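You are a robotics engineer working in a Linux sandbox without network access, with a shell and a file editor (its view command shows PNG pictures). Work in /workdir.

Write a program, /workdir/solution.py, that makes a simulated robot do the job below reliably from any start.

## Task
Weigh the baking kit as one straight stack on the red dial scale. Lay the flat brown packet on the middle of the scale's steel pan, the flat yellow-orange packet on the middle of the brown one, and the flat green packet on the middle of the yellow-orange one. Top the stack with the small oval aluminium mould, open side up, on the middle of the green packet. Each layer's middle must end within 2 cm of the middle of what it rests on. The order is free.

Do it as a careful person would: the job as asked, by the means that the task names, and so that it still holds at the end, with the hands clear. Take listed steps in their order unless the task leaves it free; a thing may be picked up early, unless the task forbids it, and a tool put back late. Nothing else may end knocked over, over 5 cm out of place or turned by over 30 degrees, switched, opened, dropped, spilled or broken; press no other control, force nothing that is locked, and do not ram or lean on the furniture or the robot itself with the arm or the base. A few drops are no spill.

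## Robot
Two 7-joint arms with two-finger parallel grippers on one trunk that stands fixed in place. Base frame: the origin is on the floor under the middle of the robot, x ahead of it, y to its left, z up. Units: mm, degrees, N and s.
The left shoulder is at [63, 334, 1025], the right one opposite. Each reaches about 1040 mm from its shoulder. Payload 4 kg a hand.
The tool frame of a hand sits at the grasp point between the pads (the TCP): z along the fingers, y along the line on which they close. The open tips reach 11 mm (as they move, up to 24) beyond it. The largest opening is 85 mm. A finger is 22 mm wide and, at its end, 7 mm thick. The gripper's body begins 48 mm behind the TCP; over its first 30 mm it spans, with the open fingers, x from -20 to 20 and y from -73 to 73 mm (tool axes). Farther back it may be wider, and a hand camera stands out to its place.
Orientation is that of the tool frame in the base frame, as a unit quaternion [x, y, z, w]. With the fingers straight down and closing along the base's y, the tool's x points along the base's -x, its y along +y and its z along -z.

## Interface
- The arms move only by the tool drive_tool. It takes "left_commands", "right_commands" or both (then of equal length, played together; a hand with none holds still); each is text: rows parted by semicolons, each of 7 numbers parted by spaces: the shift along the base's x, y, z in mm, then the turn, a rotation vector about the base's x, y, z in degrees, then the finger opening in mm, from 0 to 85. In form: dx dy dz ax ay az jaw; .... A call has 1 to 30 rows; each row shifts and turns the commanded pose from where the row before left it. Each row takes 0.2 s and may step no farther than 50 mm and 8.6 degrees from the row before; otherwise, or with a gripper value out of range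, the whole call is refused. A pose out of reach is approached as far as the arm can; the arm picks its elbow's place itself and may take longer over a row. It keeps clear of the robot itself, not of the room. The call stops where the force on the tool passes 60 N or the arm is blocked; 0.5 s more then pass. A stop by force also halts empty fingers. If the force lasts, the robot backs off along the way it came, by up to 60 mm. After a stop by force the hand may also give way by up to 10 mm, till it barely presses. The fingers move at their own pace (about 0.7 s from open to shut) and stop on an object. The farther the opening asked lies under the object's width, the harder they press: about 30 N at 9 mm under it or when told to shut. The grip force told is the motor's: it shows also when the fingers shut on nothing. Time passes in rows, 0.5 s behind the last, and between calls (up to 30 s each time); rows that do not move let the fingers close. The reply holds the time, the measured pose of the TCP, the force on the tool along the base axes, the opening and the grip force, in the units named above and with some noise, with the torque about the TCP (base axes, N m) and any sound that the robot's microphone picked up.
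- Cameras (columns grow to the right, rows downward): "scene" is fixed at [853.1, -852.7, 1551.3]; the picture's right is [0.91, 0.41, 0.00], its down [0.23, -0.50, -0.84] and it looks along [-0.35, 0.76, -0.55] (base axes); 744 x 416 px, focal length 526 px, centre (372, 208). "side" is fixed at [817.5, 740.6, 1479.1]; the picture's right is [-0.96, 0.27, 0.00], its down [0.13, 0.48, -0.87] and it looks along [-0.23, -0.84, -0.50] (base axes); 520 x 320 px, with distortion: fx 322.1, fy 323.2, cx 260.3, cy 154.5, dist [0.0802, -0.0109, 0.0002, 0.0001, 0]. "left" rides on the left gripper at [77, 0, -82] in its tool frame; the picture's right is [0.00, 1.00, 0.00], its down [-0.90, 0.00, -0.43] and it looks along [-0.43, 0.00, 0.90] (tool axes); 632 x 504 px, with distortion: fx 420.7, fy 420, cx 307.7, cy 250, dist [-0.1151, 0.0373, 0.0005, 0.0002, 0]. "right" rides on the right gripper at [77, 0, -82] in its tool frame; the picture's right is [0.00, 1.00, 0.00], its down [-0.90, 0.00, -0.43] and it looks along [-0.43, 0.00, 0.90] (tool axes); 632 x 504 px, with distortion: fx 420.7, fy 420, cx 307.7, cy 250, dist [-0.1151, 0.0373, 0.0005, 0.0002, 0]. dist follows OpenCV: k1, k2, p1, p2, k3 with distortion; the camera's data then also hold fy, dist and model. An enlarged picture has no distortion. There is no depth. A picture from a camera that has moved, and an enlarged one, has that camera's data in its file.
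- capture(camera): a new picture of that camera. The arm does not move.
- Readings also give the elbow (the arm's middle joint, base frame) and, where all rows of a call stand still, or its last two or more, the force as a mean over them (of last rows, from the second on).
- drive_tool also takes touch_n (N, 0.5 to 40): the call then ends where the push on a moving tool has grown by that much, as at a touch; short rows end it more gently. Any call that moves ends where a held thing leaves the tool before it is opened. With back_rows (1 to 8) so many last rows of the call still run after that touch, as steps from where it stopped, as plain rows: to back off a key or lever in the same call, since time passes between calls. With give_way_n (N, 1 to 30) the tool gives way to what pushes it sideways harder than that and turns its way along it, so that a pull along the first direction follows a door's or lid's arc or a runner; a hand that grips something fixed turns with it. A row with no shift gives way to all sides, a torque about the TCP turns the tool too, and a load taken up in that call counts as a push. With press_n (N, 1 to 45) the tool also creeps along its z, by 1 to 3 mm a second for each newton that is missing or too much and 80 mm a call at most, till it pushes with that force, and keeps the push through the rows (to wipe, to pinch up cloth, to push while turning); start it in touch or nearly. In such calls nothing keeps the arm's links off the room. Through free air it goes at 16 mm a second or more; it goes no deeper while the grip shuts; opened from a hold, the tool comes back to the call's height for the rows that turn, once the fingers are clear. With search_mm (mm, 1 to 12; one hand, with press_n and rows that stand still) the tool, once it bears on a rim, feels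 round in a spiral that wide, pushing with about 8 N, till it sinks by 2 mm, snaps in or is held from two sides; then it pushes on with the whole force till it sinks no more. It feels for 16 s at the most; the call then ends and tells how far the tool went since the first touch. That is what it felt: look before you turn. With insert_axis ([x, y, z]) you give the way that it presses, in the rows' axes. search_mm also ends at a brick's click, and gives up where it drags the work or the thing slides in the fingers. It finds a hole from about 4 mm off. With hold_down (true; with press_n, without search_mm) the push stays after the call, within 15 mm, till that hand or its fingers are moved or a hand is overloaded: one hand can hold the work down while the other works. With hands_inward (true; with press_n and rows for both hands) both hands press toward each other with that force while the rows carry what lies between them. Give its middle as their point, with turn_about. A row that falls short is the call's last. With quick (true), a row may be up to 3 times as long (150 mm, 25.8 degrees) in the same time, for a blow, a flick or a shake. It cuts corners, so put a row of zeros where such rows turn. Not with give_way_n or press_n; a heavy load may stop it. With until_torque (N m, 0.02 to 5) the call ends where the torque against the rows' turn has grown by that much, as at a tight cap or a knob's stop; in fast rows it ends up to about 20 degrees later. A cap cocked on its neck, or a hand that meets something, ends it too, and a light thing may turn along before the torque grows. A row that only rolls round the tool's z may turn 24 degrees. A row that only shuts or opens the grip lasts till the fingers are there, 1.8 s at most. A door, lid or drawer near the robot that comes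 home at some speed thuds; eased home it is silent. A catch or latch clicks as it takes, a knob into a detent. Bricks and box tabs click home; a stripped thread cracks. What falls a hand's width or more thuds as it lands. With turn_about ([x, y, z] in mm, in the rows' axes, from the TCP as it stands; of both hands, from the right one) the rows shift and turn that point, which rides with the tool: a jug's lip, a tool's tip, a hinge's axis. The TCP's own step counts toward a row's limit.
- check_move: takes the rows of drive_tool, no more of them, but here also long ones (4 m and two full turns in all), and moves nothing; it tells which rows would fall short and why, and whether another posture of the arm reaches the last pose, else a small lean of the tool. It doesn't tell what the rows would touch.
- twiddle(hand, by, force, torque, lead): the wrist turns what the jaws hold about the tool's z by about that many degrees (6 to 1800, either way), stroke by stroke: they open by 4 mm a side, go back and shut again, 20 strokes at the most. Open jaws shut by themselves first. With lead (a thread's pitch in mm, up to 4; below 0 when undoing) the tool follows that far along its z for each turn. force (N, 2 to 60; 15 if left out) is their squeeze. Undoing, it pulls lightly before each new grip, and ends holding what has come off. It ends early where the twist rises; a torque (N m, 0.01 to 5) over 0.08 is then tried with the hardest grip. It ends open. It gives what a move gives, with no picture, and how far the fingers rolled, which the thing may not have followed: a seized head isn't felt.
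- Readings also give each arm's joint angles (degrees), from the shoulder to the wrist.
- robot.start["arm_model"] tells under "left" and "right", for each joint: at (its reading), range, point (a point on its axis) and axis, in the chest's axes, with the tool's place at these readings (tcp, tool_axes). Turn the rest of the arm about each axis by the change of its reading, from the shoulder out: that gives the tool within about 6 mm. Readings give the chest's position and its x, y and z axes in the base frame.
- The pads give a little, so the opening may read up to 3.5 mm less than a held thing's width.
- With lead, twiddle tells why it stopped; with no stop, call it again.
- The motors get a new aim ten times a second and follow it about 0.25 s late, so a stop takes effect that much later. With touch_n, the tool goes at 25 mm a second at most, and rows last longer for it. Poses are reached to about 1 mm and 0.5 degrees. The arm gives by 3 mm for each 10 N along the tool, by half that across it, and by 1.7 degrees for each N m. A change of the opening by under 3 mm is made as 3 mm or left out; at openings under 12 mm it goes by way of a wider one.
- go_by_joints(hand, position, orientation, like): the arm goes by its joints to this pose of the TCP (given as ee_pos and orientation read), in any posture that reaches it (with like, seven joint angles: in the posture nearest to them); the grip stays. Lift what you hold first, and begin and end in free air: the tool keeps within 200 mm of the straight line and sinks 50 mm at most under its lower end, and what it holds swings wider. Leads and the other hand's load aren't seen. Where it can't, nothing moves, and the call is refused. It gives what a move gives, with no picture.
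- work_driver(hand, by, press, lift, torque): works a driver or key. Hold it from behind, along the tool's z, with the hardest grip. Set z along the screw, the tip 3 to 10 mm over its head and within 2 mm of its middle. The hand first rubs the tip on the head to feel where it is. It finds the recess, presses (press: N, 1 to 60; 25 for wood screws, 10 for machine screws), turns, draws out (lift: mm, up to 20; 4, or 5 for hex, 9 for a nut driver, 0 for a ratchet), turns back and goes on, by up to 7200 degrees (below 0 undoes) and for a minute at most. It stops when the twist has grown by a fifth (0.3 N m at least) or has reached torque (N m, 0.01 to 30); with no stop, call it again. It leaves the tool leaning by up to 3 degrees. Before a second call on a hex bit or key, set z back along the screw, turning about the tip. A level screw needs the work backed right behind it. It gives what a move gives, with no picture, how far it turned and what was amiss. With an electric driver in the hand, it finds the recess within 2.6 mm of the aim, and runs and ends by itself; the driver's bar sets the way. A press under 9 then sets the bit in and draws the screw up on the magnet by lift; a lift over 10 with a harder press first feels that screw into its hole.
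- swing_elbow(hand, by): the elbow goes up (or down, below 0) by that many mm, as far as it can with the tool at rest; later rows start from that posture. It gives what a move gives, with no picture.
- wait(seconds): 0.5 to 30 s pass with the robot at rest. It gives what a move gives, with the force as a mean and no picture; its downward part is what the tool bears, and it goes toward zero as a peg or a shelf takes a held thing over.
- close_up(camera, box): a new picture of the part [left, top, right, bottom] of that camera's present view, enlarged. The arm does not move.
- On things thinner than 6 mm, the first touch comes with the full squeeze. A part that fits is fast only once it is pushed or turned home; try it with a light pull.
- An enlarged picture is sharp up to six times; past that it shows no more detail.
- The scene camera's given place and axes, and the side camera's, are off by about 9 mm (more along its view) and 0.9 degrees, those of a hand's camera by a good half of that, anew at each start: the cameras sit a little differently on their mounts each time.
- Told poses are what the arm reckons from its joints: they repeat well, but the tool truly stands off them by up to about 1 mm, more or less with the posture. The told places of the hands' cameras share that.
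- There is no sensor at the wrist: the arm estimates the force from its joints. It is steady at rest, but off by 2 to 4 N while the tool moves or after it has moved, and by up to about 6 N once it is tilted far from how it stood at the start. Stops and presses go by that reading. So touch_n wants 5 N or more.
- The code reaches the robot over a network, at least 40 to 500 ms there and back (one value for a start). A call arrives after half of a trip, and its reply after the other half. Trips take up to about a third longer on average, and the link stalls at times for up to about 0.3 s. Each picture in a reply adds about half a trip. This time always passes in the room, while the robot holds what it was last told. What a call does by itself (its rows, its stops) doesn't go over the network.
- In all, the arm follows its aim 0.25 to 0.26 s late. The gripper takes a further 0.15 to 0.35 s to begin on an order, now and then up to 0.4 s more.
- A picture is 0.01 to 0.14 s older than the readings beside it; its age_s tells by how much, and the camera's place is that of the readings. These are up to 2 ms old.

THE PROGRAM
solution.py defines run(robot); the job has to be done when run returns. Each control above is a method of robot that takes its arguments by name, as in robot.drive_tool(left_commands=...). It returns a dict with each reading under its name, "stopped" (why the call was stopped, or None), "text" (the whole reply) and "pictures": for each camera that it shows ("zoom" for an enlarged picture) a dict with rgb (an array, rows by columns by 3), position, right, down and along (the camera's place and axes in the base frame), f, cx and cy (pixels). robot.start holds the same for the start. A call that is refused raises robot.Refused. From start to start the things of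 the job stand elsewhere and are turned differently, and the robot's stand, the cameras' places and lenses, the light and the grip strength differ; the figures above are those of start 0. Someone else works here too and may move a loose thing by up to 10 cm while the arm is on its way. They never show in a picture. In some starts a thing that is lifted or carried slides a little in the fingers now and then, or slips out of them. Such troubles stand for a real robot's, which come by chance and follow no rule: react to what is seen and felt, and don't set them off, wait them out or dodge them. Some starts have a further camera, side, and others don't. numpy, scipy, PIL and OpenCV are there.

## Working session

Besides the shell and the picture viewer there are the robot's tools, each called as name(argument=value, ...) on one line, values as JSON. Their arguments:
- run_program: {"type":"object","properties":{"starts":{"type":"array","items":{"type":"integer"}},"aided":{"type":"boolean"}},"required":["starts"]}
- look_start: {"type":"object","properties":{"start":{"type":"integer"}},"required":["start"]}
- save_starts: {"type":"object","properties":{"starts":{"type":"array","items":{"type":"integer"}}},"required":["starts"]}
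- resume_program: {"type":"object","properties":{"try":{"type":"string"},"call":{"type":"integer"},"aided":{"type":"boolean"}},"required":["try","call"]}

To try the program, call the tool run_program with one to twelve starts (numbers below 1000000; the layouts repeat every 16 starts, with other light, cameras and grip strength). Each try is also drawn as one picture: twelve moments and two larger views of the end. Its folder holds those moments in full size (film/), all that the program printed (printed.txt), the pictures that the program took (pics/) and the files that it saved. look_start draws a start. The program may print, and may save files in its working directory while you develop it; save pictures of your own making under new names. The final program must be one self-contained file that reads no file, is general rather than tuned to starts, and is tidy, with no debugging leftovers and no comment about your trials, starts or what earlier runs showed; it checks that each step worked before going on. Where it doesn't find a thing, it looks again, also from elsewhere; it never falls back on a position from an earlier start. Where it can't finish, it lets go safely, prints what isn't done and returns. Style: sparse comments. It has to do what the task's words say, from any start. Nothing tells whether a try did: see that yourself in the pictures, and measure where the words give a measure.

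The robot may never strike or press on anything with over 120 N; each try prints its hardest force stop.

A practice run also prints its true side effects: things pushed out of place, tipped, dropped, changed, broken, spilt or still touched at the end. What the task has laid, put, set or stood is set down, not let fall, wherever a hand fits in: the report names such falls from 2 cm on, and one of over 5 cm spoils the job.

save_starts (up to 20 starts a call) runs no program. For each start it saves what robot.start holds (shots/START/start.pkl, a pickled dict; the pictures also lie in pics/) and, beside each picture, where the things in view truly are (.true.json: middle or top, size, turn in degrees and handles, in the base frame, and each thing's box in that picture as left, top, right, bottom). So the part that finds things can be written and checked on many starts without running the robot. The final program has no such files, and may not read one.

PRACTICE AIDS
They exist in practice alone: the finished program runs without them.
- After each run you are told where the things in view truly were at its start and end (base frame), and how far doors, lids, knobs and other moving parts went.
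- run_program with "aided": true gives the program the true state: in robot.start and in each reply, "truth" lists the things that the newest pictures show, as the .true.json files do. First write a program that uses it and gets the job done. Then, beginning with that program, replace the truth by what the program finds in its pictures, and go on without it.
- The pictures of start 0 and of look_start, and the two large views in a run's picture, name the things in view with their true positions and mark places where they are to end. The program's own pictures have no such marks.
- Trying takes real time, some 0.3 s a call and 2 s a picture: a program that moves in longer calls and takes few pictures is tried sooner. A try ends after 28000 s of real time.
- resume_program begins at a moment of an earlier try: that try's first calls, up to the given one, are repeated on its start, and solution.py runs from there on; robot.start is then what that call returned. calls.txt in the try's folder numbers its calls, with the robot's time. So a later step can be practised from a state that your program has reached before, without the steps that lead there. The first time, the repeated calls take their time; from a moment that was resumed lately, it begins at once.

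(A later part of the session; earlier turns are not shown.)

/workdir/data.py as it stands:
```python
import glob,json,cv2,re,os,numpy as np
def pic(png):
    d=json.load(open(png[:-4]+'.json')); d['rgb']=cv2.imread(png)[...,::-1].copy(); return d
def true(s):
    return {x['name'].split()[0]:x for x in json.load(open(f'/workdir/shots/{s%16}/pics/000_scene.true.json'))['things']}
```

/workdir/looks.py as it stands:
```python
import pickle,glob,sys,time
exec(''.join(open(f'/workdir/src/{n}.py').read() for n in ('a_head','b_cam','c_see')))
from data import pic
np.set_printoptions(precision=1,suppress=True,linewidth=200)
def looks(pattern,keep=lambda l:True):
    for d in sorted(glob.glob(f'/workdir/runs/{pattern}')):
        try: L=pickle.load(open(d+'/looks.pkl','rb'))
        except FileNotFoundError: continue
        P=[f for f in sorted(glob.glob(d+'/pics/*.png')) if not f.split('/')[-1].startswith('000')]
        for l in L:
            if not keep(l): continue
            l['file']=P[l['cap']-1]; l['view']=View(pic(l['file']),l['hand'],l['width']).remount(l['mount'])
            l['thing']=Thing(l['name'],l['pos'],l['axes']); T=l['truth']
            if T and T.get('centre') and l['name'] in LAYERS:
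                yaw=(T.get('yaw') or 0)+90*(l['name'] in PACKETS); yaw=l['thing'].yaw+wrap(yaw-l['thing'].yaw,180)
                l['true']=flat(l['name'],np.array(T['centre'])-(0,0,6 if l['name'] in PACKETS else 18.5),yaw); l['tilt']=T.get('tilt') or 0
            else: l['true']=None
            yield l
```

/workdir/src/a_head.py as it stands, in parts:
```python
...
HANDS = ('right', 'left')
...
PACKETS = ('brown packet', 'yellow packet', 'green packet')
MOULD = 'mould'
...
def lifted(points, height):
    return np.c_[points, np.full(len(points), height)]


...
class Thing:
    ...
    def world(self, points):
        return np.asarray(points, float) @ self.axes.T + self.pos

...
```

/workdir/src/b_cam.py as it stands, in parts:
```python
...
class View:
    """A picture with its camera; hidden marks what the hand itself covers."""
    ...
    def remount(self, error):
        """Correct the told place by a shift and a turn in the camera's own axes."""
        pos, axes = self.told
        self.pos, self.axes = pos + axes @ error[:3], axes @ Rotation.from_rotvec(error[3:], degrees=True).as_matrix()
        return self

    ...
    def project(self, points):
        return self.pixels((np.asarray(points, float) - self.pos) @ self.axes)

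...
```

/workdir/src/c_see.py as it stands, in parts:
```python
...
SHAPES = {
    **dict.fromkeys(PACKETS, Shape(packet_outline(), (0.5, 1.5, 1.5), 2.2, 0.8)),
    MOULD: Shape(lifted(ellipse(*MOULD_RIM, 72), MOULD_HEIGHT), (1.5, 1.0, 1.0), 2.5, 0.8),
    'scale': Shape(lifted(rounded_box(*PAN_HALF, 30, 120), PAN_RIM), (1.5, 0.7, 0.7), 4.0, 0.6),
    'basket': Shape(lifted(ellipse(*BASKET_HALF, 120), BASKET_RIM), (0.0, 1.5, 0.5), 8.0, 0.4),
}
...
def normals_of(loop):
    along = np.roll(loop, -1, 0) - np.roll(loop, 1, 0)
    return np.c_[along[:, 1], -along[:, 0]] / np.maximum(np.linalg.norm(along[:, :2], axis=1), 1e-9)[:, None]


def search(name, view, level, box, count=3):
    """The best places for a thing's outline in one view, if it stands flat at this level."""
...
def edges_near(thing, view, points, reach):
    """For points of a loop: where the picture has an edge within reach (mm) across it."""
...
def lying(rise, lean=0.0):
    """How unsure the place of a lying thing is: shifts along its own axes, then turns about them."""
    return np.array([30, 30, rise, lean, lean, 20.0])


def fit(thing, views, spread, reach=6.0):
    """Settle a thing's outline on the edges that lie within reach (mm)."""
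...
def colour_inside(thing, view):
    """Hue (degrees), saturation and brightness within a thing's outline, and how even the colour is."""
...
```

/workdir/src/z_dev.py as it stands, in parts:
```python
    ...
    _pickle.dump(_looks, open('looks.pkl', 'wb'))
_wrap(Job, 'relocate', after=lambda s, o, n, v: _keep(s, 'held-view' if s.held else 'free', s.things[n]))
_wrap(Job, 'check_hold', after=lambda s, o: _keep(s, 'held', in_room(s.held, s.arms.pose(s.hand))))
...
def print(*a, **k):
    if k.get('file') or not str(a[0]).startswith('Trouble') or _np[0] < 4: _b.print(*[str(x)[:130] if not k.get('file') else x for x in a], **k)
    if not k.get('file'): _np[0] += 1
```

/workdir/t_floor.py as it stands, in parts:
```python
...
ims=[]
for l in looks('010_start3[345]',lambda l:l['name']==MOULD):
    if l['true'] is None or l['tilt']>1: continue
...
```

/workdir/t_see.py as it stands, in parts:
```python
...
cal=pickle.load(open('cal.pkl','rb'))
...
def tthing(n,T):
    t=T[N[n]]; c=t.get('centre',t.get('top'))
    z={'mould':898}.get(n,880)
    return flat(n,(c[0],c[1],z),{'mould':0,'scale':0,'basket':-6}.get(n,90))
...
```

View /workdir/v/a.png

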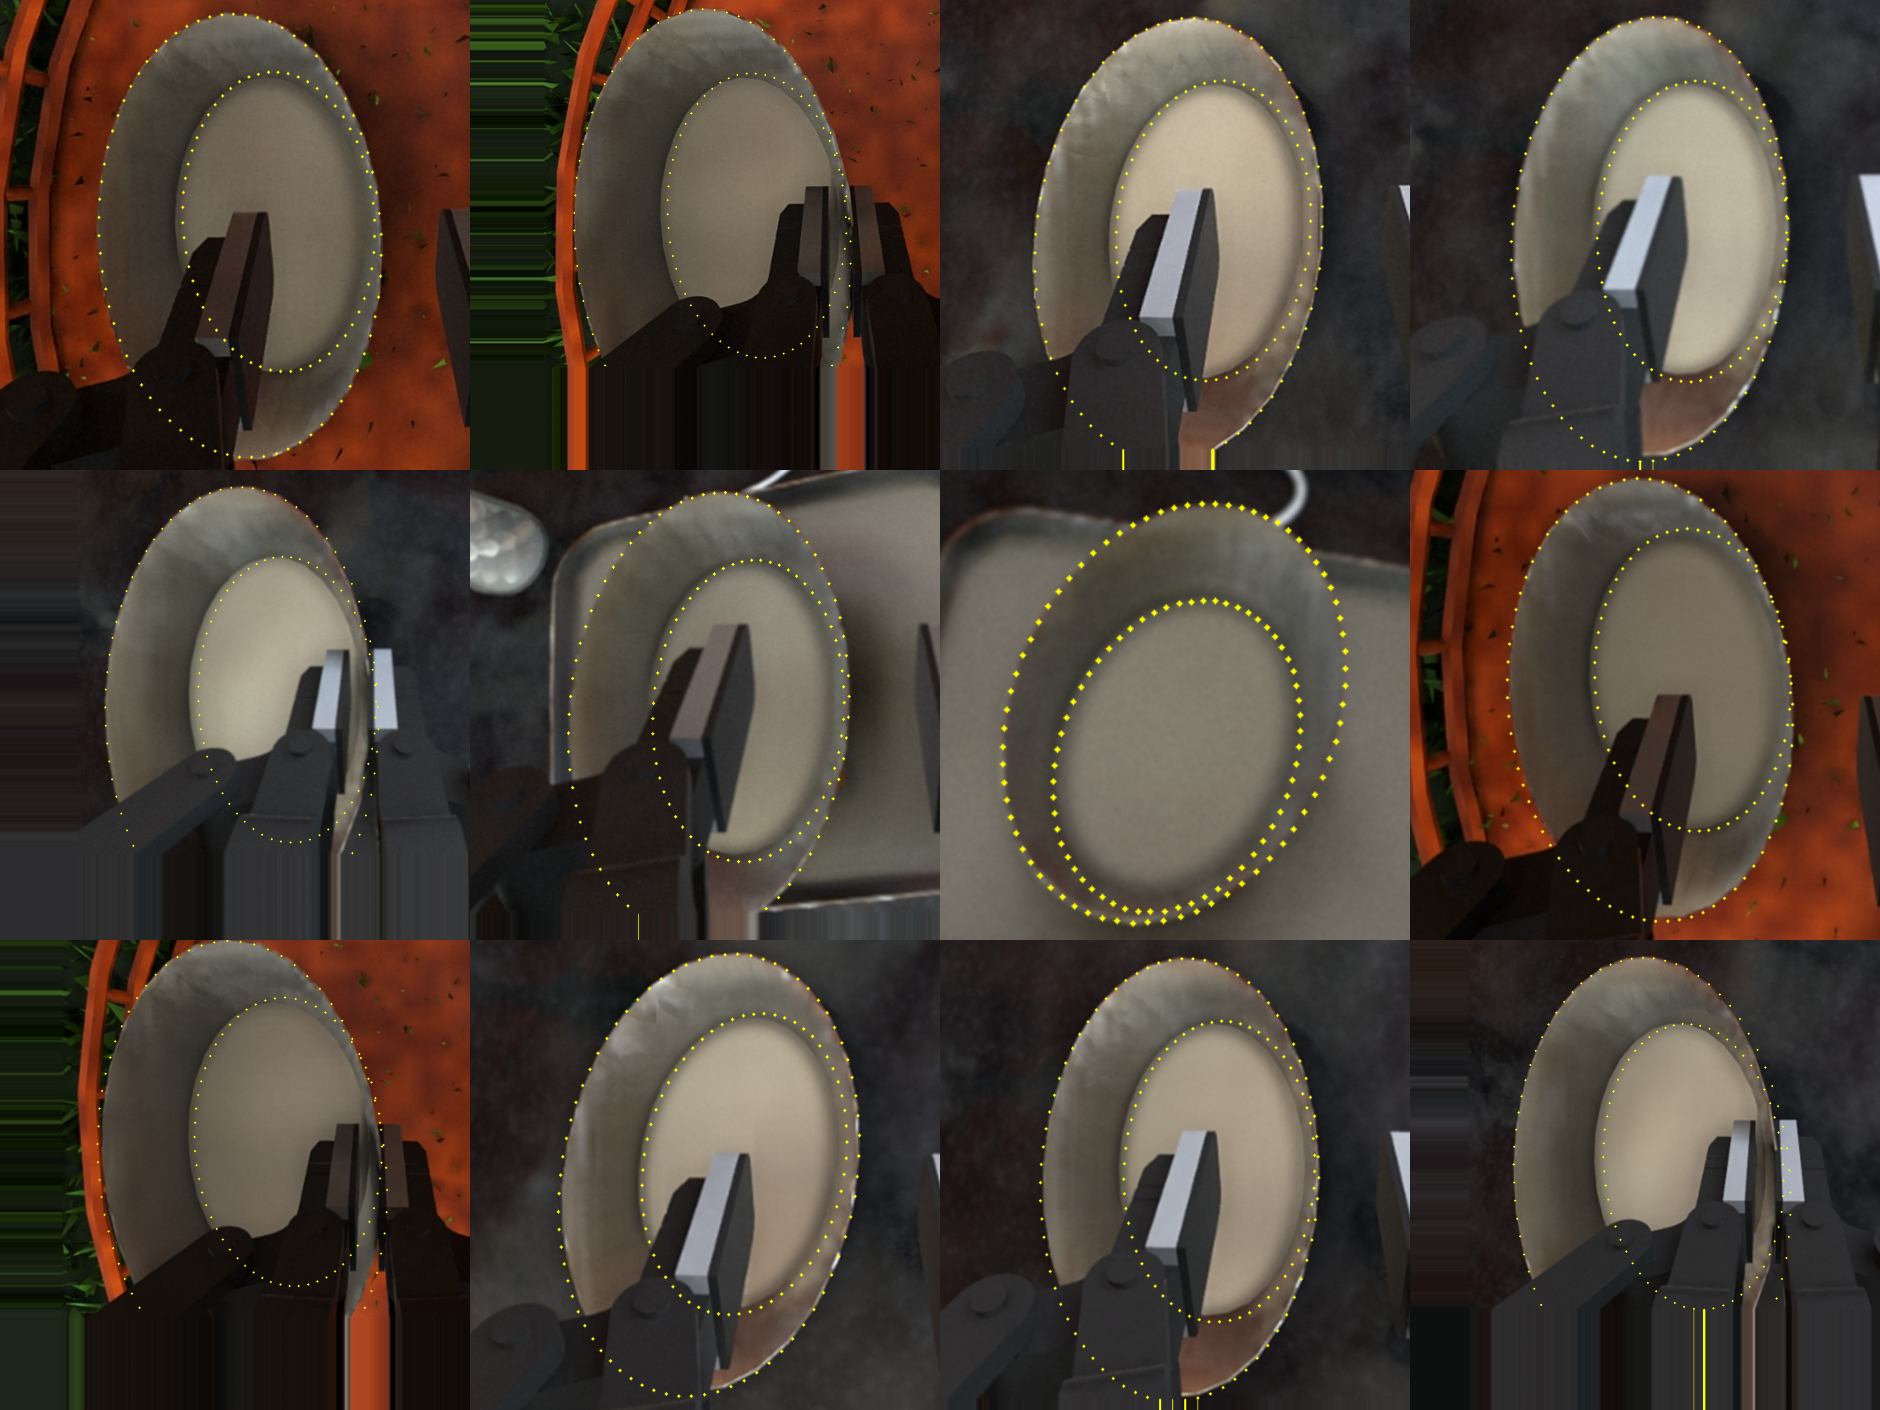

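```bash
cd /workdir; cat > t_model.py <<'E'
from looks import *
import looks as LK
def sup(a,b,n,e):
    t=np.linspace(0,2*np.pi,n,endpoint=False); c,s=np.cos(t),np.sin(t)
    k=(abs(c)**e+abs(s)**e)**(-1/e); return np.c_[a*c*k,b*s*k]
L=[l for l in looks('010_start3[345]',lambda l:l['name']==MOULD) if l['true'] is not None and l['tilt']<=1]
def loops(m): return lifted(sup(m[0],m[1],72,m[2]),37.),lifted(sup(m[3],m[4],60,m[5]),m[6])
m=np.array([66.2,45.7,2,52.5,37,2,2.]); X=np.zeros((len(L),6)); S=np.array([1.5,1.5,1.5,.6,.6,.6])
def th(l,x): t=l['true']; x=x*S; return replace(t,pos=t.world(x[:3]),axes=t.axes@Rotation.from_rotvec(x[3:],degrees=True).as_matrix())
for span in (5,4,3,2,2):
    lp=loops(m); LK.MOULD_FLOOR=lp[1]; E=[]
    for l,x in zip(L,X):
        for k in (0,1):
            pts,px,nr,_,_=edges_near(th(l,x),l['view'],lp[k],span)
            idx=[np.flatnonzero((lp[k]==p).all(1))[0] for p in pts]; E.append((idx,px,nr))
    def res(z):
        lp=loops(z[:7]); X=z[7:].reshape(-1,6); r=[]
        for i,(l,x) in enumerate(zip(L,X)):
            for k in (0,1):
                idx,px,nr=E[2*i+k]; r.append(((l['view'].project(th(l,x).world(lp[k][idx]))-px)*nr).sum(1)*.5)
        return np.r_[np.concatenate(r),X.ravel()]
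    r=least_squares(res,np.r_[m,X.ravel()],loss='soft_l1',max_nfev=6); m=r.x[:7]; X=r.x[7:].reshape(-1,6); print(np.round(m,2).tolist(),np.median(abs(r.fun))*2)
print((X*S).mean(0),(X*S).std(0))
# packet outline residuals
R=[]
for l in looks('010_start3*',lambda l:l['name'] in PACKETS and l['kind']!='held-view'):
    if l['true'] is None or l['tilt']>1: continue
    v=l['view']; t=fit(l['true'],[v],np.array([3,3,.5,.3,.3,1])); lp=SHAPES[t.name].loop
    pts,px,nr,_,_=edges_near(t,v,lp,2.5); pm=v.focal[0]/np.linalg.norm(t.pos-v.pos)
    n3=normals_of(lp); sg=np.sign(((v.project(t.world(pts*1.1))-v.project(t.world(pts)))*nr).sum(1))
    for p,d in zip(pts,((px-v.project(t.world(pts)))*nr).sum(1)*sg/pm): R.append((abs(p[0]),abs(p[1]),d))
R=np.array(R); K=np.unique(R[:,:2].round(1),axis=0)
print([(k.tolist(),round(float(np.median(R[(R[:,:2].round(1)==k).all(1),2])),2)) for k in K])
E
python3 t_model.py
cat > t_col2.py <<'E'
from t_see import *
import re
runs=[(s,f'runs/007_start{s}',{h:cal[s,h] for h in HANDS}) for s in (1,3,4,6,8,10,12,15)]
for d in sorted(glob.glob('runs/009*')+glob.glob('runs/01*')):
    m=re.search(r"SURVEY.*(\{.*\})",open(d+'/log.txt').read())
    if m: runs.append((int(d.split('start')[1]),d,{h:np.array(v) for h,v in eval(m[1]).items()}))
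for s,d,M in runs:
    T=true(s); o=[]
    for h in HANDS:
        V=[View(pic(f),h).remount(M[h]) for f in sorted(glob.glob(f'{d}/pics/*_{h}.png'))[:5]]
        for n in PACKETS[:2]:
            c=[colour_inside(t,v) for v in V for t in [fit(tthing(n,T),[v],lying(1))] if t.score>.85 and colour_inside(t,v)[3]>.6]
            if c: c=np.array(c); k=c[:,0]+40*c[:,1]; o.append('%s%s h%.0f s%.2f v%.2f t%.0f-%.0f'%(h[0],n[0],*np.median(c,0)[:3],k.min(),k.max()))
    print(s,' | '.join(o))
E
python3 t_col2.py
```

```text
[65.85, 45.66, 1.99, 50.53, 35.04, 2.01, 6.73] 0.4913364574630941
[65.75, 45.56, 2.0, 50.31, 34.67, 2.0, 7.61] 0.3771283865873333
[65.71, 45.51, 2.0, 50.38, 34.63, 1.99, 7.73] 0.4358182021477307
[65.77, 45.52, 2.0, 50.47, 34.69, 1.98, 7.65] 0.4408580966325306
[65.79, 45.53, 2.0, 50.51, 34.7, 1.98, 7.61] 0.4622295198926607
[-0.4 -0.  -0.3  0.1 -0.1  0.2] [0.7 0.9 2.  0.3 0.3 0.4]
[([1.6, 28.3], 0.0), ([2.9, 28.3], -0.22), ([6.1, 28.3], -0.22), ([7.4, 28.3], -0.22), ([10.7, 28.4], 0.0), ([11.9, 28.4], -0.22), ([15.2, 28.4], -0.22), ([16.4, 28.4], 0.0), ([19.7, 28.5], -0.22), ([21.0, 28.5], 0.0), ([24.2, 28.6], 0.0), ([25.5, 28.6], 0.0), ([28.7, 28.7], 0.16), ([30.0, 28.7], 0.16), ([33.2, 28.8], 0.32), ([34.5, 28.8], 0.37), ([37.7, 28.9], 0.44), ([39.0, 29.0], 0.16), ([42.2, 28.7], -0.08), ([43.3, 28.1], -0.15), ([45.0, 25.5], -0.16), ([45.2, 1.6], 0.0), ([45.2, 2.9], 0.0), ([45.2, 6.1], 0.0), ([45.2, 7.4], 0.0), ([45.2, 10.7], 0.0), ([45.2, 11.9], 0.0), ([45.2, 15.2], 0.0), ([45.2, 16.4], 0.0), ([45.2, 19.7], 0.0), ([45.2, 21.0], 0.0), ([45.2, 24.2], -0.16)]
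1 rb h23 s0.66 v0.49 t49-51 | ry h31 s0.83 v0.66 t64-65 | lb h25 s0.60 v0.53 t49-50 | ly h34 s0.79 v0.75 t65-67
3 rb h23 s0.69 v0.38 t50-51 | ry h33 s0.80 v0.65 t64-66 | ly h33 s0.82 v0.68 t65-66
4 rb h27 s0.62 v0.52 t51-52 | ry h36 s0.81 v0.73 t67-69 | lb h25 s0.65 v0.47 t49-52 | ly h34 s0.81 v0.80 t65-68
6 rb h24 s0.61 v0.52 t47-49 | ry h34 s0.79 v0.73 t64-66 | lb h26 s0.65 v0.54 t51-52 | ly h34 s0.81 v0.74 t66-66
8 rb h23 s0.66 v0.43 t49-51 | ry h32 s0.82 v0.63 t64-66 | ly h36 s0.79 v0.62 t67-68
10 rb h21 s0.70 v0.50 t48-50 | ry h32 s0.81 v0.69 t65-65 | ly h35 s0.80 v0.70 t66-68
12 rb h23 s0.65 v0.50 t49-49 | ry h32 s0.82 v0.68 t64-66 | ly h33 s0.82 v0.66 t66-67
15 rb h24 s0.61 v0.47 t47-48 | ry h35 s0.79 v0.72 t64-67 | lb h23 s0.61 v0.54 t46-49 | ly h33 s0.79 v0.76 t63-66
32 rb h25 s0.68 v0.53 t52-53 | ry h33 s0.83 v0.71 t65-67 | ly h34 s0.82 v0.71 t66-67
33 rb h26 s0.61 v0.50 t50-51 | ry h34 s0.80 v0.64 t66-67 | lb h25 s0.64 v0.51 t49-51 | ly h32 s0.81 v0.64 t64-66
34 rb h24 s0.66 v0.42 t49-51 | ry h32 s0.83 v0.61 t65-66 | lb h25 s0.64 v0.50 t50-51 | ly h33 s0.80 v0.60 t64-66
35 rb h23 s0.71 v0.44 t50-51 | ry h33 s0.81 v0.69 t65-67 | ly h34 s0.82 v0.65 t67-67
36 rb h32 s0.77 v0.51 t62-63 | ry h36 s0.88 v0.73 t70-72 | lb h24 s0.65 v0.53 t50-50 | ly h33 s0.80 v0.73 t64-66
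```

```bash
cd /workdir && cat mk.sh && wc -l src/*.py && cat src/a_head.py src/b_cam.py
```

```text
#!/bin/sh
cd /workdir
if [ "$1" = final ]; then cat src/[a-e]_*.py > solution.py; else cat src/[a-e]_*.py src/z_dev.py > solution.py; fi
python3 -m py_compile solution.py
  162 src/a_head.py
  139 src/b_cam.py
  217 src/c_see.py
  298 src/d_plan.py
  446 src/e_job.py
   73 src/z_dev.py
 1335 total
"""Stack three packets and the oval mould on the pan of the dial scale."""
import contextlib
import heapq
import itertools
import math
from dataclasses import dataclass, replace

import cv2
import numpy as np
from scipy.optimize import least_squares
from scipy.spatial.transform import Rotation

HANDS = ('right', 'left')
SIDE = {'right': -1, 'left': 1}
PACKETS = ('brown packet', 'yellow packet', 'green packet')
MOULD = 'mould'
LAYERS = PACKETS + (MOULD,)

# Sizes of the things, in mm and degrees.
PACKET_WIDTH, PACKET_HEIGHT = 55.0, 12.4
MOULD_RIM, MOULD_BASE, MOULD_HEIGHT = (66.2, 45.7), (54.0, 36.5), 37.0
PAN_HALF, PAN_FLOOR, PAN_RIM = (84.4, 99.6), 200.0, 215.0
BASKET_HALF, BASKET_RIM, BASKET_FLOOR = (184.0, 112.0), 70.0, 18.0

# The arm: shoulder to elbow, elbow to wrist, wrist to TCP.
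UPPER_ARM, FOREARM, TOOL = 420.8, 314.3, 309.5
SHOULDER = np.array([63.0, 334.0, 0.0])
READY_JOINTS = [0, 20, 0, 90, 0, 50, 0]


class Trouble(Exception):
    """A step did not work; the job looks again and tries anew."""


# ---------------------------------------------------------------- geometry

def wrap(angle, period=360.0):
    return (angle + period / 2) % period - period / 2


def direction(angle):
    return np.array([math.cos(math.radians(angle)), math.sin(math.radians(angle)), 0.0])


def spin(axis, angle):
    return Rotation.from_euler(axis, angle, degrees=True).as_matrix()


def axes_of(pose):
    """Tool axes of poses [x, y, z, heading, tilt, roll].

    The fingers lean by tilt from straight down toward heading, with the camera on top,
    and the whole is rolled about the heading.
    """
    h, t, r = np.moveaxis(np.radians(np.asarray(pose, float)[..., 3:]), -1, 0)
    zero = np.zeros_like(h)
    ahead = np.stack([np.cos(h), np.sin(h), zero], -1)
    level = np.stack([-np.sin(h), np.cos(h), zero], -1)
    up = np.array([0, 0, 1.0]) * np.cos(r)[..., None] - level * np.sin(r)[..., None]
    x = ahead * np.cos(t)[..., None] + up * np.sin(t)[..., None]
    z = ahead * np.sin(t)[..., None] - up * np.cos(t)[..., None]
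    return np.stack([x, np.cross(z, x), z], -1)


def tip_reach(opening):
    """How far the fingertips lie beyond the TCP; they advance as the jaws close."""
    return 11 + 57.15 * (np.sqrt(1 - (opening / 114.3 - 0.092) ** 2) - 0.758)


def tip_corner(opening, tilt):
    """How far the lowest corner of a tilted fingertip lies ahead of the TCP, and how far below it."""
    sin, cos = math.sin(math.radians(tilt)), math.cos(math.radians(tilt))
    return tip_reach(opening) * sin - 11 * cos, tip_reach(opening) * cos + 11 * sin


def rounded_box(a, b, radius, count):
    t = np.radians(np.linspace(0, 90, 12))
    arc = np.c_[a - radius + radius * np.cos(t), b - radius + radius * np.sin(t)]
    loop = np.vstack([arc, arc[::-1] * (-1, 1), -arc, arc[::-1] * (1, -1), arc[:1]])
    run = np.r_[0, np.cumsum(np.linalg.norm(np.diff(loop, axis=0), axis=1))]
    at = np.linspace(0, run[-1], count, endpoint=False)
    return np.c_[np.interp(at, run, loop[:, 0]), np.interp(at, run, loop[:, 1])]


def ellipse(a, b, count):
    t = np.linspace(0, 2 * np.pi, count, endpoint=False)
    return np.c_[a * np.cos(t), b * np.sin(t)]


def lifted(points, height):
    return np.c_[points, np.full(len(points), height)]


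@dataclass
class Thing:
    """Where a thing is: the middle of its underside, and its axes."""
    name: str
    pos: np.ndarray
    axes: np.ndarray
    score: float = 1.0
    tint: float = 0.0

    @property
    def yaw(self):
        return math.degrees(math.atan2(self.axes[1, 0], self.axes[0, 0]))

    @property
    def lean(self):
        return math.degrees(math.acos(np.clip(self.axes[2, 2], -1, 1)))

    def world(self, points):
        return np.asarray(points, float) @ self.axes.T + self.pos

    def away(self, other):
        return float(np.linalg.norm(self.pos[:2] - other.pos[:2]))


def flat(name, pos, yaw, score=1.0):
    return Thing(name, np.array(pos, float), spin('z', yaw), score)


def pose_of(pos, axes):
    x, y, z = axes.T
    ahead = np.cross((0, 0, 1.0), y)
    angles = math.atan2(ahead[1], ahead[0]), math.atan2(z @ ahead, x @ ahead), math.asin(np.clip(-y[2], -1, 1))
    return np.r_[pos, np.degrees(angles)]


def in_tool(thing, pose):
    axes = axes_of(pose)
    return replace(thing, pos=(thing.pos - pose[:3]) @ axes, axes=axes.T @ thing.axes)


def in_room(held, pose):
    axes = axes_of(pose)
    return replace(held, pos=pose[:3] + axes @ held.pos, axes=axes @ held.axes)


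def placed(local, pos, yaw):
    """Poses that are given relative to a level thing, once that thing lies at pos and yaw."""
    pose = np.array(local, float)
    pose[..., :3] = pose[..., :3] @ spin('z', yaw).T + pos
    pose[..., 3] = wrap(pose[..., 3] + yaw)
    return pose


def raised(pose, height):
    return pose + (0, 0, height, 0, 0, 0)


def backed(pose, distance):
    """Up from a pose, leaning the way that the fingers are rolled."""
    level = np.array(pose, float)
    level[..., 4] = 0
    return pose - distance * np.concatenate([axes_of(level)[..., 2], np.zeros_like(level[..., 3:])], -1)


def between(start, end, pace):
    """Poses along a straight move, at most pace mm and pace / 5 degrees apart."""
    change = end - start
    turn = math.hypot(abs(change[3]) + abs(change[5]), change[4])
    return np.linspace(start, end, 1 + max(1, math.ceil(max(np.linalg.norm(change[:3]), 5 * turn) / pace)))


# ---------------------------------------------------------------- cameras

class View:
    """A picture with its camera; hidden marks what the hand itself covers."""

    def __init__(self, picture, camera, opening=85.0):
        self.camera = camera
        self.rgb = np.ascontiguousarray(picture['rgb'], dtype=np.uint8)
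        u, _, vt = np.linalg.svd(np.column_stack([picture[k] for k in ('right', 'down', 'along')]))
        self.told = np.array(picture['position'], float), u @ vt
        self.pos, self.axes = self.told
        self.focal = np.array([picture['f'], picture.get('fy') or picture['f']], float)
        self.centre = np.array([picture['cx'], picture['cy']], float)
        self.dist = np.zeros(5) if picture.get('dist') is None else np.array(picture['dist'], float)
        self.hidden = np.zeros(self.rgb.shape[:2], np.uint8)
        if camera in HANDS:
            self.hide_fingers(opening)
        self.soft = cv2.GaussianBlur(self.rgb.astype(np.float32), (0, 0), 0.8) + 20
        self.tone = opponent(np.log(self.soft))

    def remount(self, error):
        """Correct the told place by a shift and a turn in the camera's own axes."""
        pos, axes = self.told
        self.pos, self.axes = pos + axes @ error[:3], axes @ Rotation.from_rotvec(error[3:], degrees=True).as_matrix()
        return self

    def pixels(self, local):
        x, y = np.moveaxis(local[..., :2] / np.maximum(local[..., 2:], 1e-3), -1, 0)
        k1, k2, p1, p2, k3 = self.dist
        r2 = x * x + y * y
        gain = 1 + np.minimum(r2, 1.5) * (k1 + np.minimum(r2, 1.5) * (k2 + np.minimum(r2, 1.5) * k3))
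        bent = np.stack([x * gain + 2 * p1 * x * y + p2 * (r2 + 2 * x * x),
                         y * gain + p1 * (r2 + 2 * y * y) + 2 * p2 * x * y], -1)
        return np.clip(bent * self.focal + self.centre, -5000, 5000)

    def project(self, points):
        return self.pixels((np.asarray(points, float) - self.pos) @ self.axes)

    def local_rays(self, pixels):
        matrix = np.array([[self.focal[0], 0, self.centre[0]], [0, self.focal[1], self.centre[1]], [0, 0, 1]])
        xy = cv2.undistortPoints(np.asarray(pixels, float).reshape(-1, 1, 2), matrix, self.dist)
        rays = lifted(xy.reshape(-1, 2), 1.0)
        return rays / np.linalg.norm(rays, axis=1, keepdims=True)

    def shows(self, pixels, border=4):
        height, width = self.hidden.shape
        u, v = np.moveaxis(np.round(pixels).astype(int), -1, 0)
        inside = (u >= border) & (u < width - border) & (v >= border) & (v < height - border)
        return inside & (self.hidden[np.clip(v, 0, height - 1), np.clip(u, 0, width - 1)] == 0)

    def hide(self, pixels, margin=10):
        hull = cv2.convexHull(np.round(pixels).astype(np.int32))
        cv2.fillConvexPoly(self.hidden, hull, 1)
        cv2.polylines(self.hidden, [hull], True, 1, 2 * margin)

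    def hide_fingers(self, opening):
        mount = np.array([[0, 1, 0], [-0.902, 0, -0.432], [-0.432, 0, 0.902]])
        tip, half = tip_reach(opening), opening / 2
        parts = [((-12, 12), (half - 2, half + 12), (tip - 38, tip + 1)),
                 ((-17, 17), (half - 1, half + 32), (tip - 62, tip - 36))]
        for side, (xs, ys, zs) in itertools.product((-1, 1), parts):
            corners = np.array(list(itertools.product(xs, ys, zs))) * (1, side, 1)
            self.hide(self.pixels((corners - (77, 0, -82)) @ mount.T), 16)


def opponent(rgb):
    """Brightness and two colour channels."""
    red, green, blue = np.moveaxis(rgb, -1, 0)
    return np.stack([(red + green + blue) / 3, red - green, 0.7 * (green - blue)], -1)


def sample(image, pixels):
    where = np.asarray(pixels, np.float32)
    return cv2.remap(image, where[..., 0], where[..., 1], cv2.INTER_LINEAR, borderMode=cv2.BORDER_REPLICATE)


def crossing(origin_a, ray_a, origin_b, ray_b):
    """Where pairs of rays come closest, and the angle by which they miss."""
    normal = np.cross(ray_a, ray_b)
    size = np.maximum((normal ** 2).sum(1), 1e-9)
    gap = origin_b - origin_a
    reach_a = (np.cross(gap, ray_b) * normal).sum(1) / size
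    reach_b = (np.cross(gap, ray_a) * normal).sum(1) / size
    miss = (gap * normal).sum(1) / np.sqrt(size) / np.maximum(np.hypot(reach_a, reach_b), 1)
    return origin_a + ray_a * reach_a[:, None], miss, np.minimum(reach_a, reach_b)


def calibrate(views):
    """Find a hand camera's mounting error from features that its views share, and their places."""
    sift, matcher = cv2.SIFT_create(2500, contrastThreshold=0.03), cv2.BFMatcher()
    features = []
    for view in views:
        grey = cv2.createCLAHE(2.0, (4, 4)).apply(cv2.cvtColor(view.rgb, cv2.COLOR_RGB2GRAY))
        features.append(sift.detectAndCompute(grey, 1 - view.hidden))
    index, rays = [], []
    for i, j in itertools.combinations(range(len(views)), 2):
        (keys_i, desc_i), (keys_j, desc_j) = features[i], features[j]
        if min(len(keys_i), len(keys_j)) < 2:
            continue
        good = [a for a, b in matcher.knnMatch(desc_i, desc_j, k=2) if a.distance < 0.78 * b.distance]
        good = sorted(good, key=lambda m: m.distance)[:200]
        if good:
            index += [(i, j)] * len(good)
            rays.append(np.stack([views[i].local_rays([keys_i[m.queryIdx].pt for m in good]),
                                  views[j].local_rays([keys_j[m.trainIdx].pt for m in good])], 1))
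    if len(index) < 30:
        return np.zeros(6), np.zeros((0, 3))
    index, rays = np.array(index), np.vstack(rays)
    told_pos, told_axes = (np.array([v.told[k] for v in views]) for k in (0, 1))
    spread = np.vstack([[3.5] * 3 + [0.35] * 3] + [[0.4] * 3 + [0.05] * 3] * len(views))

    def meet(x):
        errors = x.reshape(-1, 6) * spread
        errors = errors[0] + errors[1:]
        pos = told_pos + np.einsum('vij,vj->vi', told_axes, errors[:, :3])
        axes = told_axes @ Rotation.from_rotvec(errors[:, 3:], degrees=True).as_matrix()
        world = np.einsum('nkij,nkj->nki', axes[index], rays)
        return crossing(pos[index[:, 0]], world[:, 0], pos[index[:, 1]], world[:, 1])

    x = np.zeros(spread.size)
    for gate, scale in ((0.035, 0.01), (0.012, 0.003), (0.004, 0.0012), (0.003, 0.001)):
        _, miss, reach = meet(x)
        keep = (abs(miss) < gate) & (reach > 120) & (reach < 1800)
        weight = keep / np.sqrt(1 + (miss / scale) ** 2) / 0.0015
        x = least_squares(lambda x: np.r_[meet(x)[1] * weight, x], x, max_nfev=8).x
    return x[:6] * spread[0], meet(x)[0][keep]


def counter_height(points):
    """The lowest level at working height on which many features lie."""
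    heights = points[(points[:, 0] > 350) & (points[:, 2] > 500), 2]
    if len(heights) < 20:
        return None
    levels = np.arange(heights.min(), heights.max() + 1)
    count = np.array([(abs(heights - z) < 4).sum() for z in levels])
    first = levels[np.argmax(count > 0.4 * count.max())]
    return float(np.median(heights[abs(heights - first - 3) < 7]))
```

```bash
cd /workdir && cat src/c_see.py
```

```text
# ---------------------------------------------------------------- finding things

@dataclass(frozen=True)
class Shape:
    """A thing's outline in its own axes, the weights of the tone channels, the search step and the least score."""
    loop: np.ndarray
    channels: tuple
    grain: float
    needed: float


def packet_outline():
    loop = rounded_box(45.2, 29.2, 5, 64)
    loop[:, 1] *= 0.97 + 0.03 * (loop[:, 0] / 45) ** 2
    return lifted(loop, PACKET_HEIGHT / 2)


SHAPES = {
    **dict.fromkeys(PACKETS, Shape(packet_outline(), (0.5, 1.5, 1.5), 2.2, 0.8)),
    MOULD: Shape(lifted(ellipse(*MOULD_RIM, 72), MOULD_HEIGHT), (1.5, 1.0, 1.0), 2.5, 0.8),
    'scale': Shape(lifted(rounded_box(*PAN_HALF, 30, 120), PAN_RIM), (1.5, 0.7, 0.7), 4.0, 0.6),
    'basket': Shape(lifted(ellipse(*BASKET_HALF, 120), BASKET_RIM), (0.0, 1.5, 0.5), 8.0, 0.4),
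}
MOULD_FLOOR = lifted(ellipse(53.5, 36.5, 60), 1.0)
APART = 50.0


def normals_of(loop):
    along = np.roll(loop, -1, 0) - np.roll(loop, 1, 0)
    return np.c_[along[:, 1], -along[:, 0]] / np.maximum(np.linalg.norm(along[:, :2], axis=1), 1e-9)[:, None]


def search(name, view, level, box, count=3):
    """The best places for a thing's outline in one view, if it stands flat at this level."""
    shape = SHAPES[name]
    loop, grain = shape.loop, shape.grain
    radius = int(np.linalg.norm(loop[:, :2], axis=1).max() / grain) + 2
    xs, ys = (np.arange(lo - radius * grain, hi + radius * grain, grain / 2) for lo, hi in box)
    grid = np.stack(np.broadcast_arrays(xs[None], ys[:, None], level + loop[0, 2]), -1)
    pixels = view.project(grid)
    seen = view.shows(pixels[::2, ::2]).astype(np.float32)
    if seen.sum() < radius ** 2:
        return []
    rows, columns = (np.flatnonzero(seen.any(axis)) for axis in (1, 0))
    crop = tuple(slice(max(k[0] - radius // 2, 0), k[-1] + radius // 2) for k in (rows, columns))
    top = cv2.pyrDown(sample(view.tone, pixels))[crop] * np.float32(shape.channels)
    seen, grid = seen[crop], grid[::2, ::2][crop]
    gx, gy = (cv2.Sobel(top, cv2.CV_32F, *order) / 8 for order in ((1, 0), (0, 1)))
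    xx, yy, xy = (cv2.GaussianBlur((a * b).sum(2), (0, 0), 0.7) for a, b in ((gx, gx), (gy, gy), (gx, gy)))
    fields = [f * seen / (xx + yy + 0.04 ** 2) for f in (xx - yy, 2 * xy)] + [seen]
    best, best_yaw = np.zeros_like(seen), np.zeros_like(seen)
    for yaw in np.arange(-90, 90, 7.5):
        turned = loop @ spin('z', yaw).T
        nx, ny = normals_of(turned).T
        u, v = (np.round(turned[:, :2] / grain).astype(int) + radius).T
        sums = []
        for field, weight in zip(fields, (nx * nx - ny * ny, 2 * nx * ny, 1.0)):
            kernel = np.zeros((2 * radius + 1,) * 2, np.float32)
            np.add.at(kernel, (v, u), weight / len(loop))
            sums.append(cv2.filter2D(field, -1, kernel, borderType=cv2.BORDER_CONSTANT))
        score = (sums[0] + sums[1]) / np.maximum(0.7 * sums[2] + 0.3, 0.75)
        best_yaw[score > best] = yaw
        best = np.maximum(best, score)
    found = []
    for _ in range(count):
        v, u = np.unravel_index(best.argmax(), best.shape)
        if best[v, u] < 0.35:
            break
        found.append(flat(name, (*grid[v, u, :2], level), float(best_yaw[v, u]), float(best[v, u])))
        cv2.circle(best, (int(u), int(v)), radius // 3, 0, -1)
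    return found


def in_sight(thing, view, points):
    """Which points a view shows; those down in the mould only through its opening."""
    shown = view.shows(view.project(thing.world(points)))
    if points is MOULD_FLOOR:
        toward = (view.pos - thing.pos) @ thing.axes - points
        at_rim = points + toward * (MOULD_HEIGHT - points[:, 2:]) / toward[:, 2:]
        shown &= np.linalg.norm(at_rim[:, :2] / MOULD_RIM, axis=1) < 0.9
    return shown


def edges_near(thing, view, points, reach):
    """For points of a loop: where the picture has an edge within reach (mm) across it."""
    pixels = view.project(thing.world(points))
    normals = normals_of(pixels)
    per_mm = view.focal[0] / np.linalg.norm(thing.world(points[0] * (0, 0, 1)) - view.pos)
    span = max(reach * per_mm, 2.5)
    steps = np.arange(-math.ceil(span) - 1, math.ceil(span) + 1.1, 0.5)
    along = normals[:, ::-1] * (1, -1)
    lines = pixels[:, None] + steps[None, :, None] * normals[:, None]
    profile = sum(sample(view.soft, lines + k * along[:, None]) for k in (-1.5, 0, 1.5))
    profile = opponent(profile / profile.mean((1, 2), keepdims=True)) * SHAPES[thing.name].channels
    strength = np.linalg.norm(profile[:, 2:] - profile[:, :-2], axis=2)
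    steps = steps[1:-1]
    peak = np.zeros_like(strength, bool)
    peak[:, 1:-1] = (strength[:, 1:-1] >= strength[:, 2:]) & (strength[:, 1:-1] > strength[:, :-2])
    pick = (peak * np.sqrt(strength) * np.exp(-0.5 * (steps / span) ** 2)).argmax(1)
    shown = in_sight(thing, view, points)
    good = shown & (pick > 0) & (strength[np.arange(len(pick)), pick] > 0.035)
    close = good & (abs(steps[pick]) <= max(1.1, 1.2 * per_mm))
    return points[good], (pixels + steps[pick, None] * normals)[good], normals[good], close.mean(), shown.mean()


def support(thing, view):
    """The share of the outline in sight that a view confirms, less if little is in sight."""
    *_, close, shown = edges_near(thing, view, SHAPES[thing.name].loop, 3)
    return close / max(shown, 0.3) * min(1, 0.5 + shown)


def lying(rise, lean=0.0):
    """How unsure the place of a lying thing is: shifts along its own axes, then turns about them."""
    return np.array([30, 30, rise, lean, lean, 20.0])


def fit(thing, views, spread, reach=6.0):
    """Settle a thing's outline on the edges that lie within reach (mm)."""
    def moved(x):
        shift, turn = np.split(x * spread, 2)
        return replace(thing, pos=thing.world(shift), axes=thing.axes @ Rotation.from_rotvec(turn, degrees=True).as_matrix())

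    x, loops = np.zeros(6), [SHAPES[thing.name].loop] + [MOULD_FLOOR] * (thing.name == MOULD)
    for span in (reach, reach, 0.6 * reach, 3, 2):
        edges = [(view, *edges_near(moved(x), view, loop, span)[:3]) for view in views for loop in loops]

        def misses(x):
            now = moved(x)
            return np.concatenate([((view.project(now.world(points)) - pixels) * normals).sum(1)
                                   for view, points, pixels, normals in edges])

        for _ in range(3):
            miss = misses(x)
            if len(miss) < 12:
                return replace(thing, score=0.0)
            weight = 0.4 / np.sqrt(1 + (miss / max(1.0, 1.5 * np.median(abs(miss)))) ** 2)
            slope = np.column_stack([(misses(x + step) - miss) / 0.01 for step in 0.01 * np.eye(6)]) * weight[:, None]
            x = x - np.linalg.solve(slope.T @ slope + np.eye(6), slope.T @ (miss * weight) + x)
    return replace(moved(x), score=max(support(moved(x), view) for view in views))


def colour_inside(thing, view):
    """Hue (degrees), saturation and brightness within a thing's outline, and how even the colour is."""
    loop = SHAPES[thing.name].loop
    pixels = view.project(thing.world(np.vstack([loop * (k, k, 1) for k in (0.65, 0.75, 0.85)])))
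    pixels = pixels[view.shows(pixels)]
    if len(pixels) < 20:
        return 0.0, 0.0, 0.0, 0.0
    rgb = np.median(sample(view.rgb, pixels[None])[0], 0)
    tint = sample(view.tone, pixels[None])[0][:, 1:]
    even = np.mean(np.linalg.norm(tint - np.median(tint, 0), axis=1) < 0.16)
    hue, saturation, value = cv2.cvtColor(np.float32(rgb / 255)[None, None], cv2.COLOR_RGB2HSV)[0, 0]
    return float(hue), float(saturation), float(value), float(even)


def tint_of(thing, view):
    """A number that grows from brown over yellow to green, or None if the colour does not suit the shape."""
    hue, saturation, value, even = colour_inside(thing, view)
    if thing.name == 'basket':
        suits = saturation > 0.55 and hue < 30
    elif thing.name in PACKETS:
        suits = saturation > 0.3 and value > 0.14 and even > 0.5 and 12 < hue < 160
    else:
        suits = saturation < 0.5 and 0.12 < value < 0.9 and even > 0.6
    return hue + 40 * saturation if suits else None


def sightings(name, views, level, box, spread, count=1):
    """Up to count distinct things of this shape, best first, each confirmed by two views if there are two."""
    shape, found = SHAPES[name], []
    guesses = [(guess, view) for view in views for guess in search(name, view, level, box, count + 2)]
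    for guess, view in sorted(guesses, key=lambda pair: -pair[0].score)[:10 * count]:
        if any(guess.away(other) < (APART if other.score > 0.95 else 8) for _, other in found):
            continue
        thing = fit(guess, [view], spread, 2 * shape.grain + 2)
        if thing.score < shape.needed or tint_of(thing, view) is None:
            continue
        tries = [(fit(thing, [other], lying(1), 8), other) for other in views]
        tints = {other: tint_of(near, other) for near, other in tries
                 if near.score > 0.8 * shape.needed and near.away(thing) < 14}
        tints = {other: tint for other, tint in tints.items() if tint is not None}
        if len(tints) >= min(2, len(views)):
            thing = replace(fit(thing, list(tints), spread), tint=float(np.median(list(tints.values()))))
            if thing.score > shape.needed:
                found.append((thing.score ** 3 * (2 + math.log(len(tints))), thing))
    found = [thing for _, thing in sorted(found, key=lambda pair: -pair[0])]
    return [thing for i, thing in enumerate(found) if all(thing.away(other) > APART for other in found[:i])][:count]


class Ground:
    """Where the counter is bare, from how dark and colourless it looks."""
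    STEP, ORIGIN, SIZE = 8.0, np.array([250.0, -900.0]), (110, 226)

    def __init__(self, views, level, packets):
        cells = np.stack(np.indices(self.SIZE), -1) * self.STEP + self.ORIGIN
        shown, dark = np.zeros(self.SIZE), np.zeros(self.SIZE)
        for view in views:
            pixels = view.project(np.dstack([cells, np.full(self.SIZE, level)]))
            light, redness, greenness = np.moveaxis(sample(cv2.GaussianBlur(view.tone, (0, 0), 3), pixels), -1, 0)
            seen = view.shows(pixels)
            shown += seen
            dark += seen & (light < math.log(135)) & (redness < 0.3) & (greenness - redness < 0.2)
        for packet in packets:
            local = (cells - packet.pos[:2]) @ packet.axes[:2, :2]
            under = (abs(local) < (56, 40)).all(-1)
            dark[under] = shown[under] = 1
        bare = cv2.medianBlur(np.uint8((dark > 0.65 * shown) & (dark > 0)), 3)
        self.room = cv2.distanceTransform(np.pad(bare, 1), cv2.DIST_L2, 5)[1:-1, 1:-1] * self.STEP
        self.passable = cv2.medianBlur(np.uint8(dark > 0), 3) > 0
        self.spots = cells[::4, ::4][self.room[::4, ::4] > 70]

    def at(self, grid, points):
        index = np.round((np.asarray(points)[..., :2] - self.ORIGIN) / self.STEP).astype(int)
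        index = np.clip(index, 0, np.array(self.SIZE) - 1)
        return grid[index[..., 0], index[..., 1]]
```

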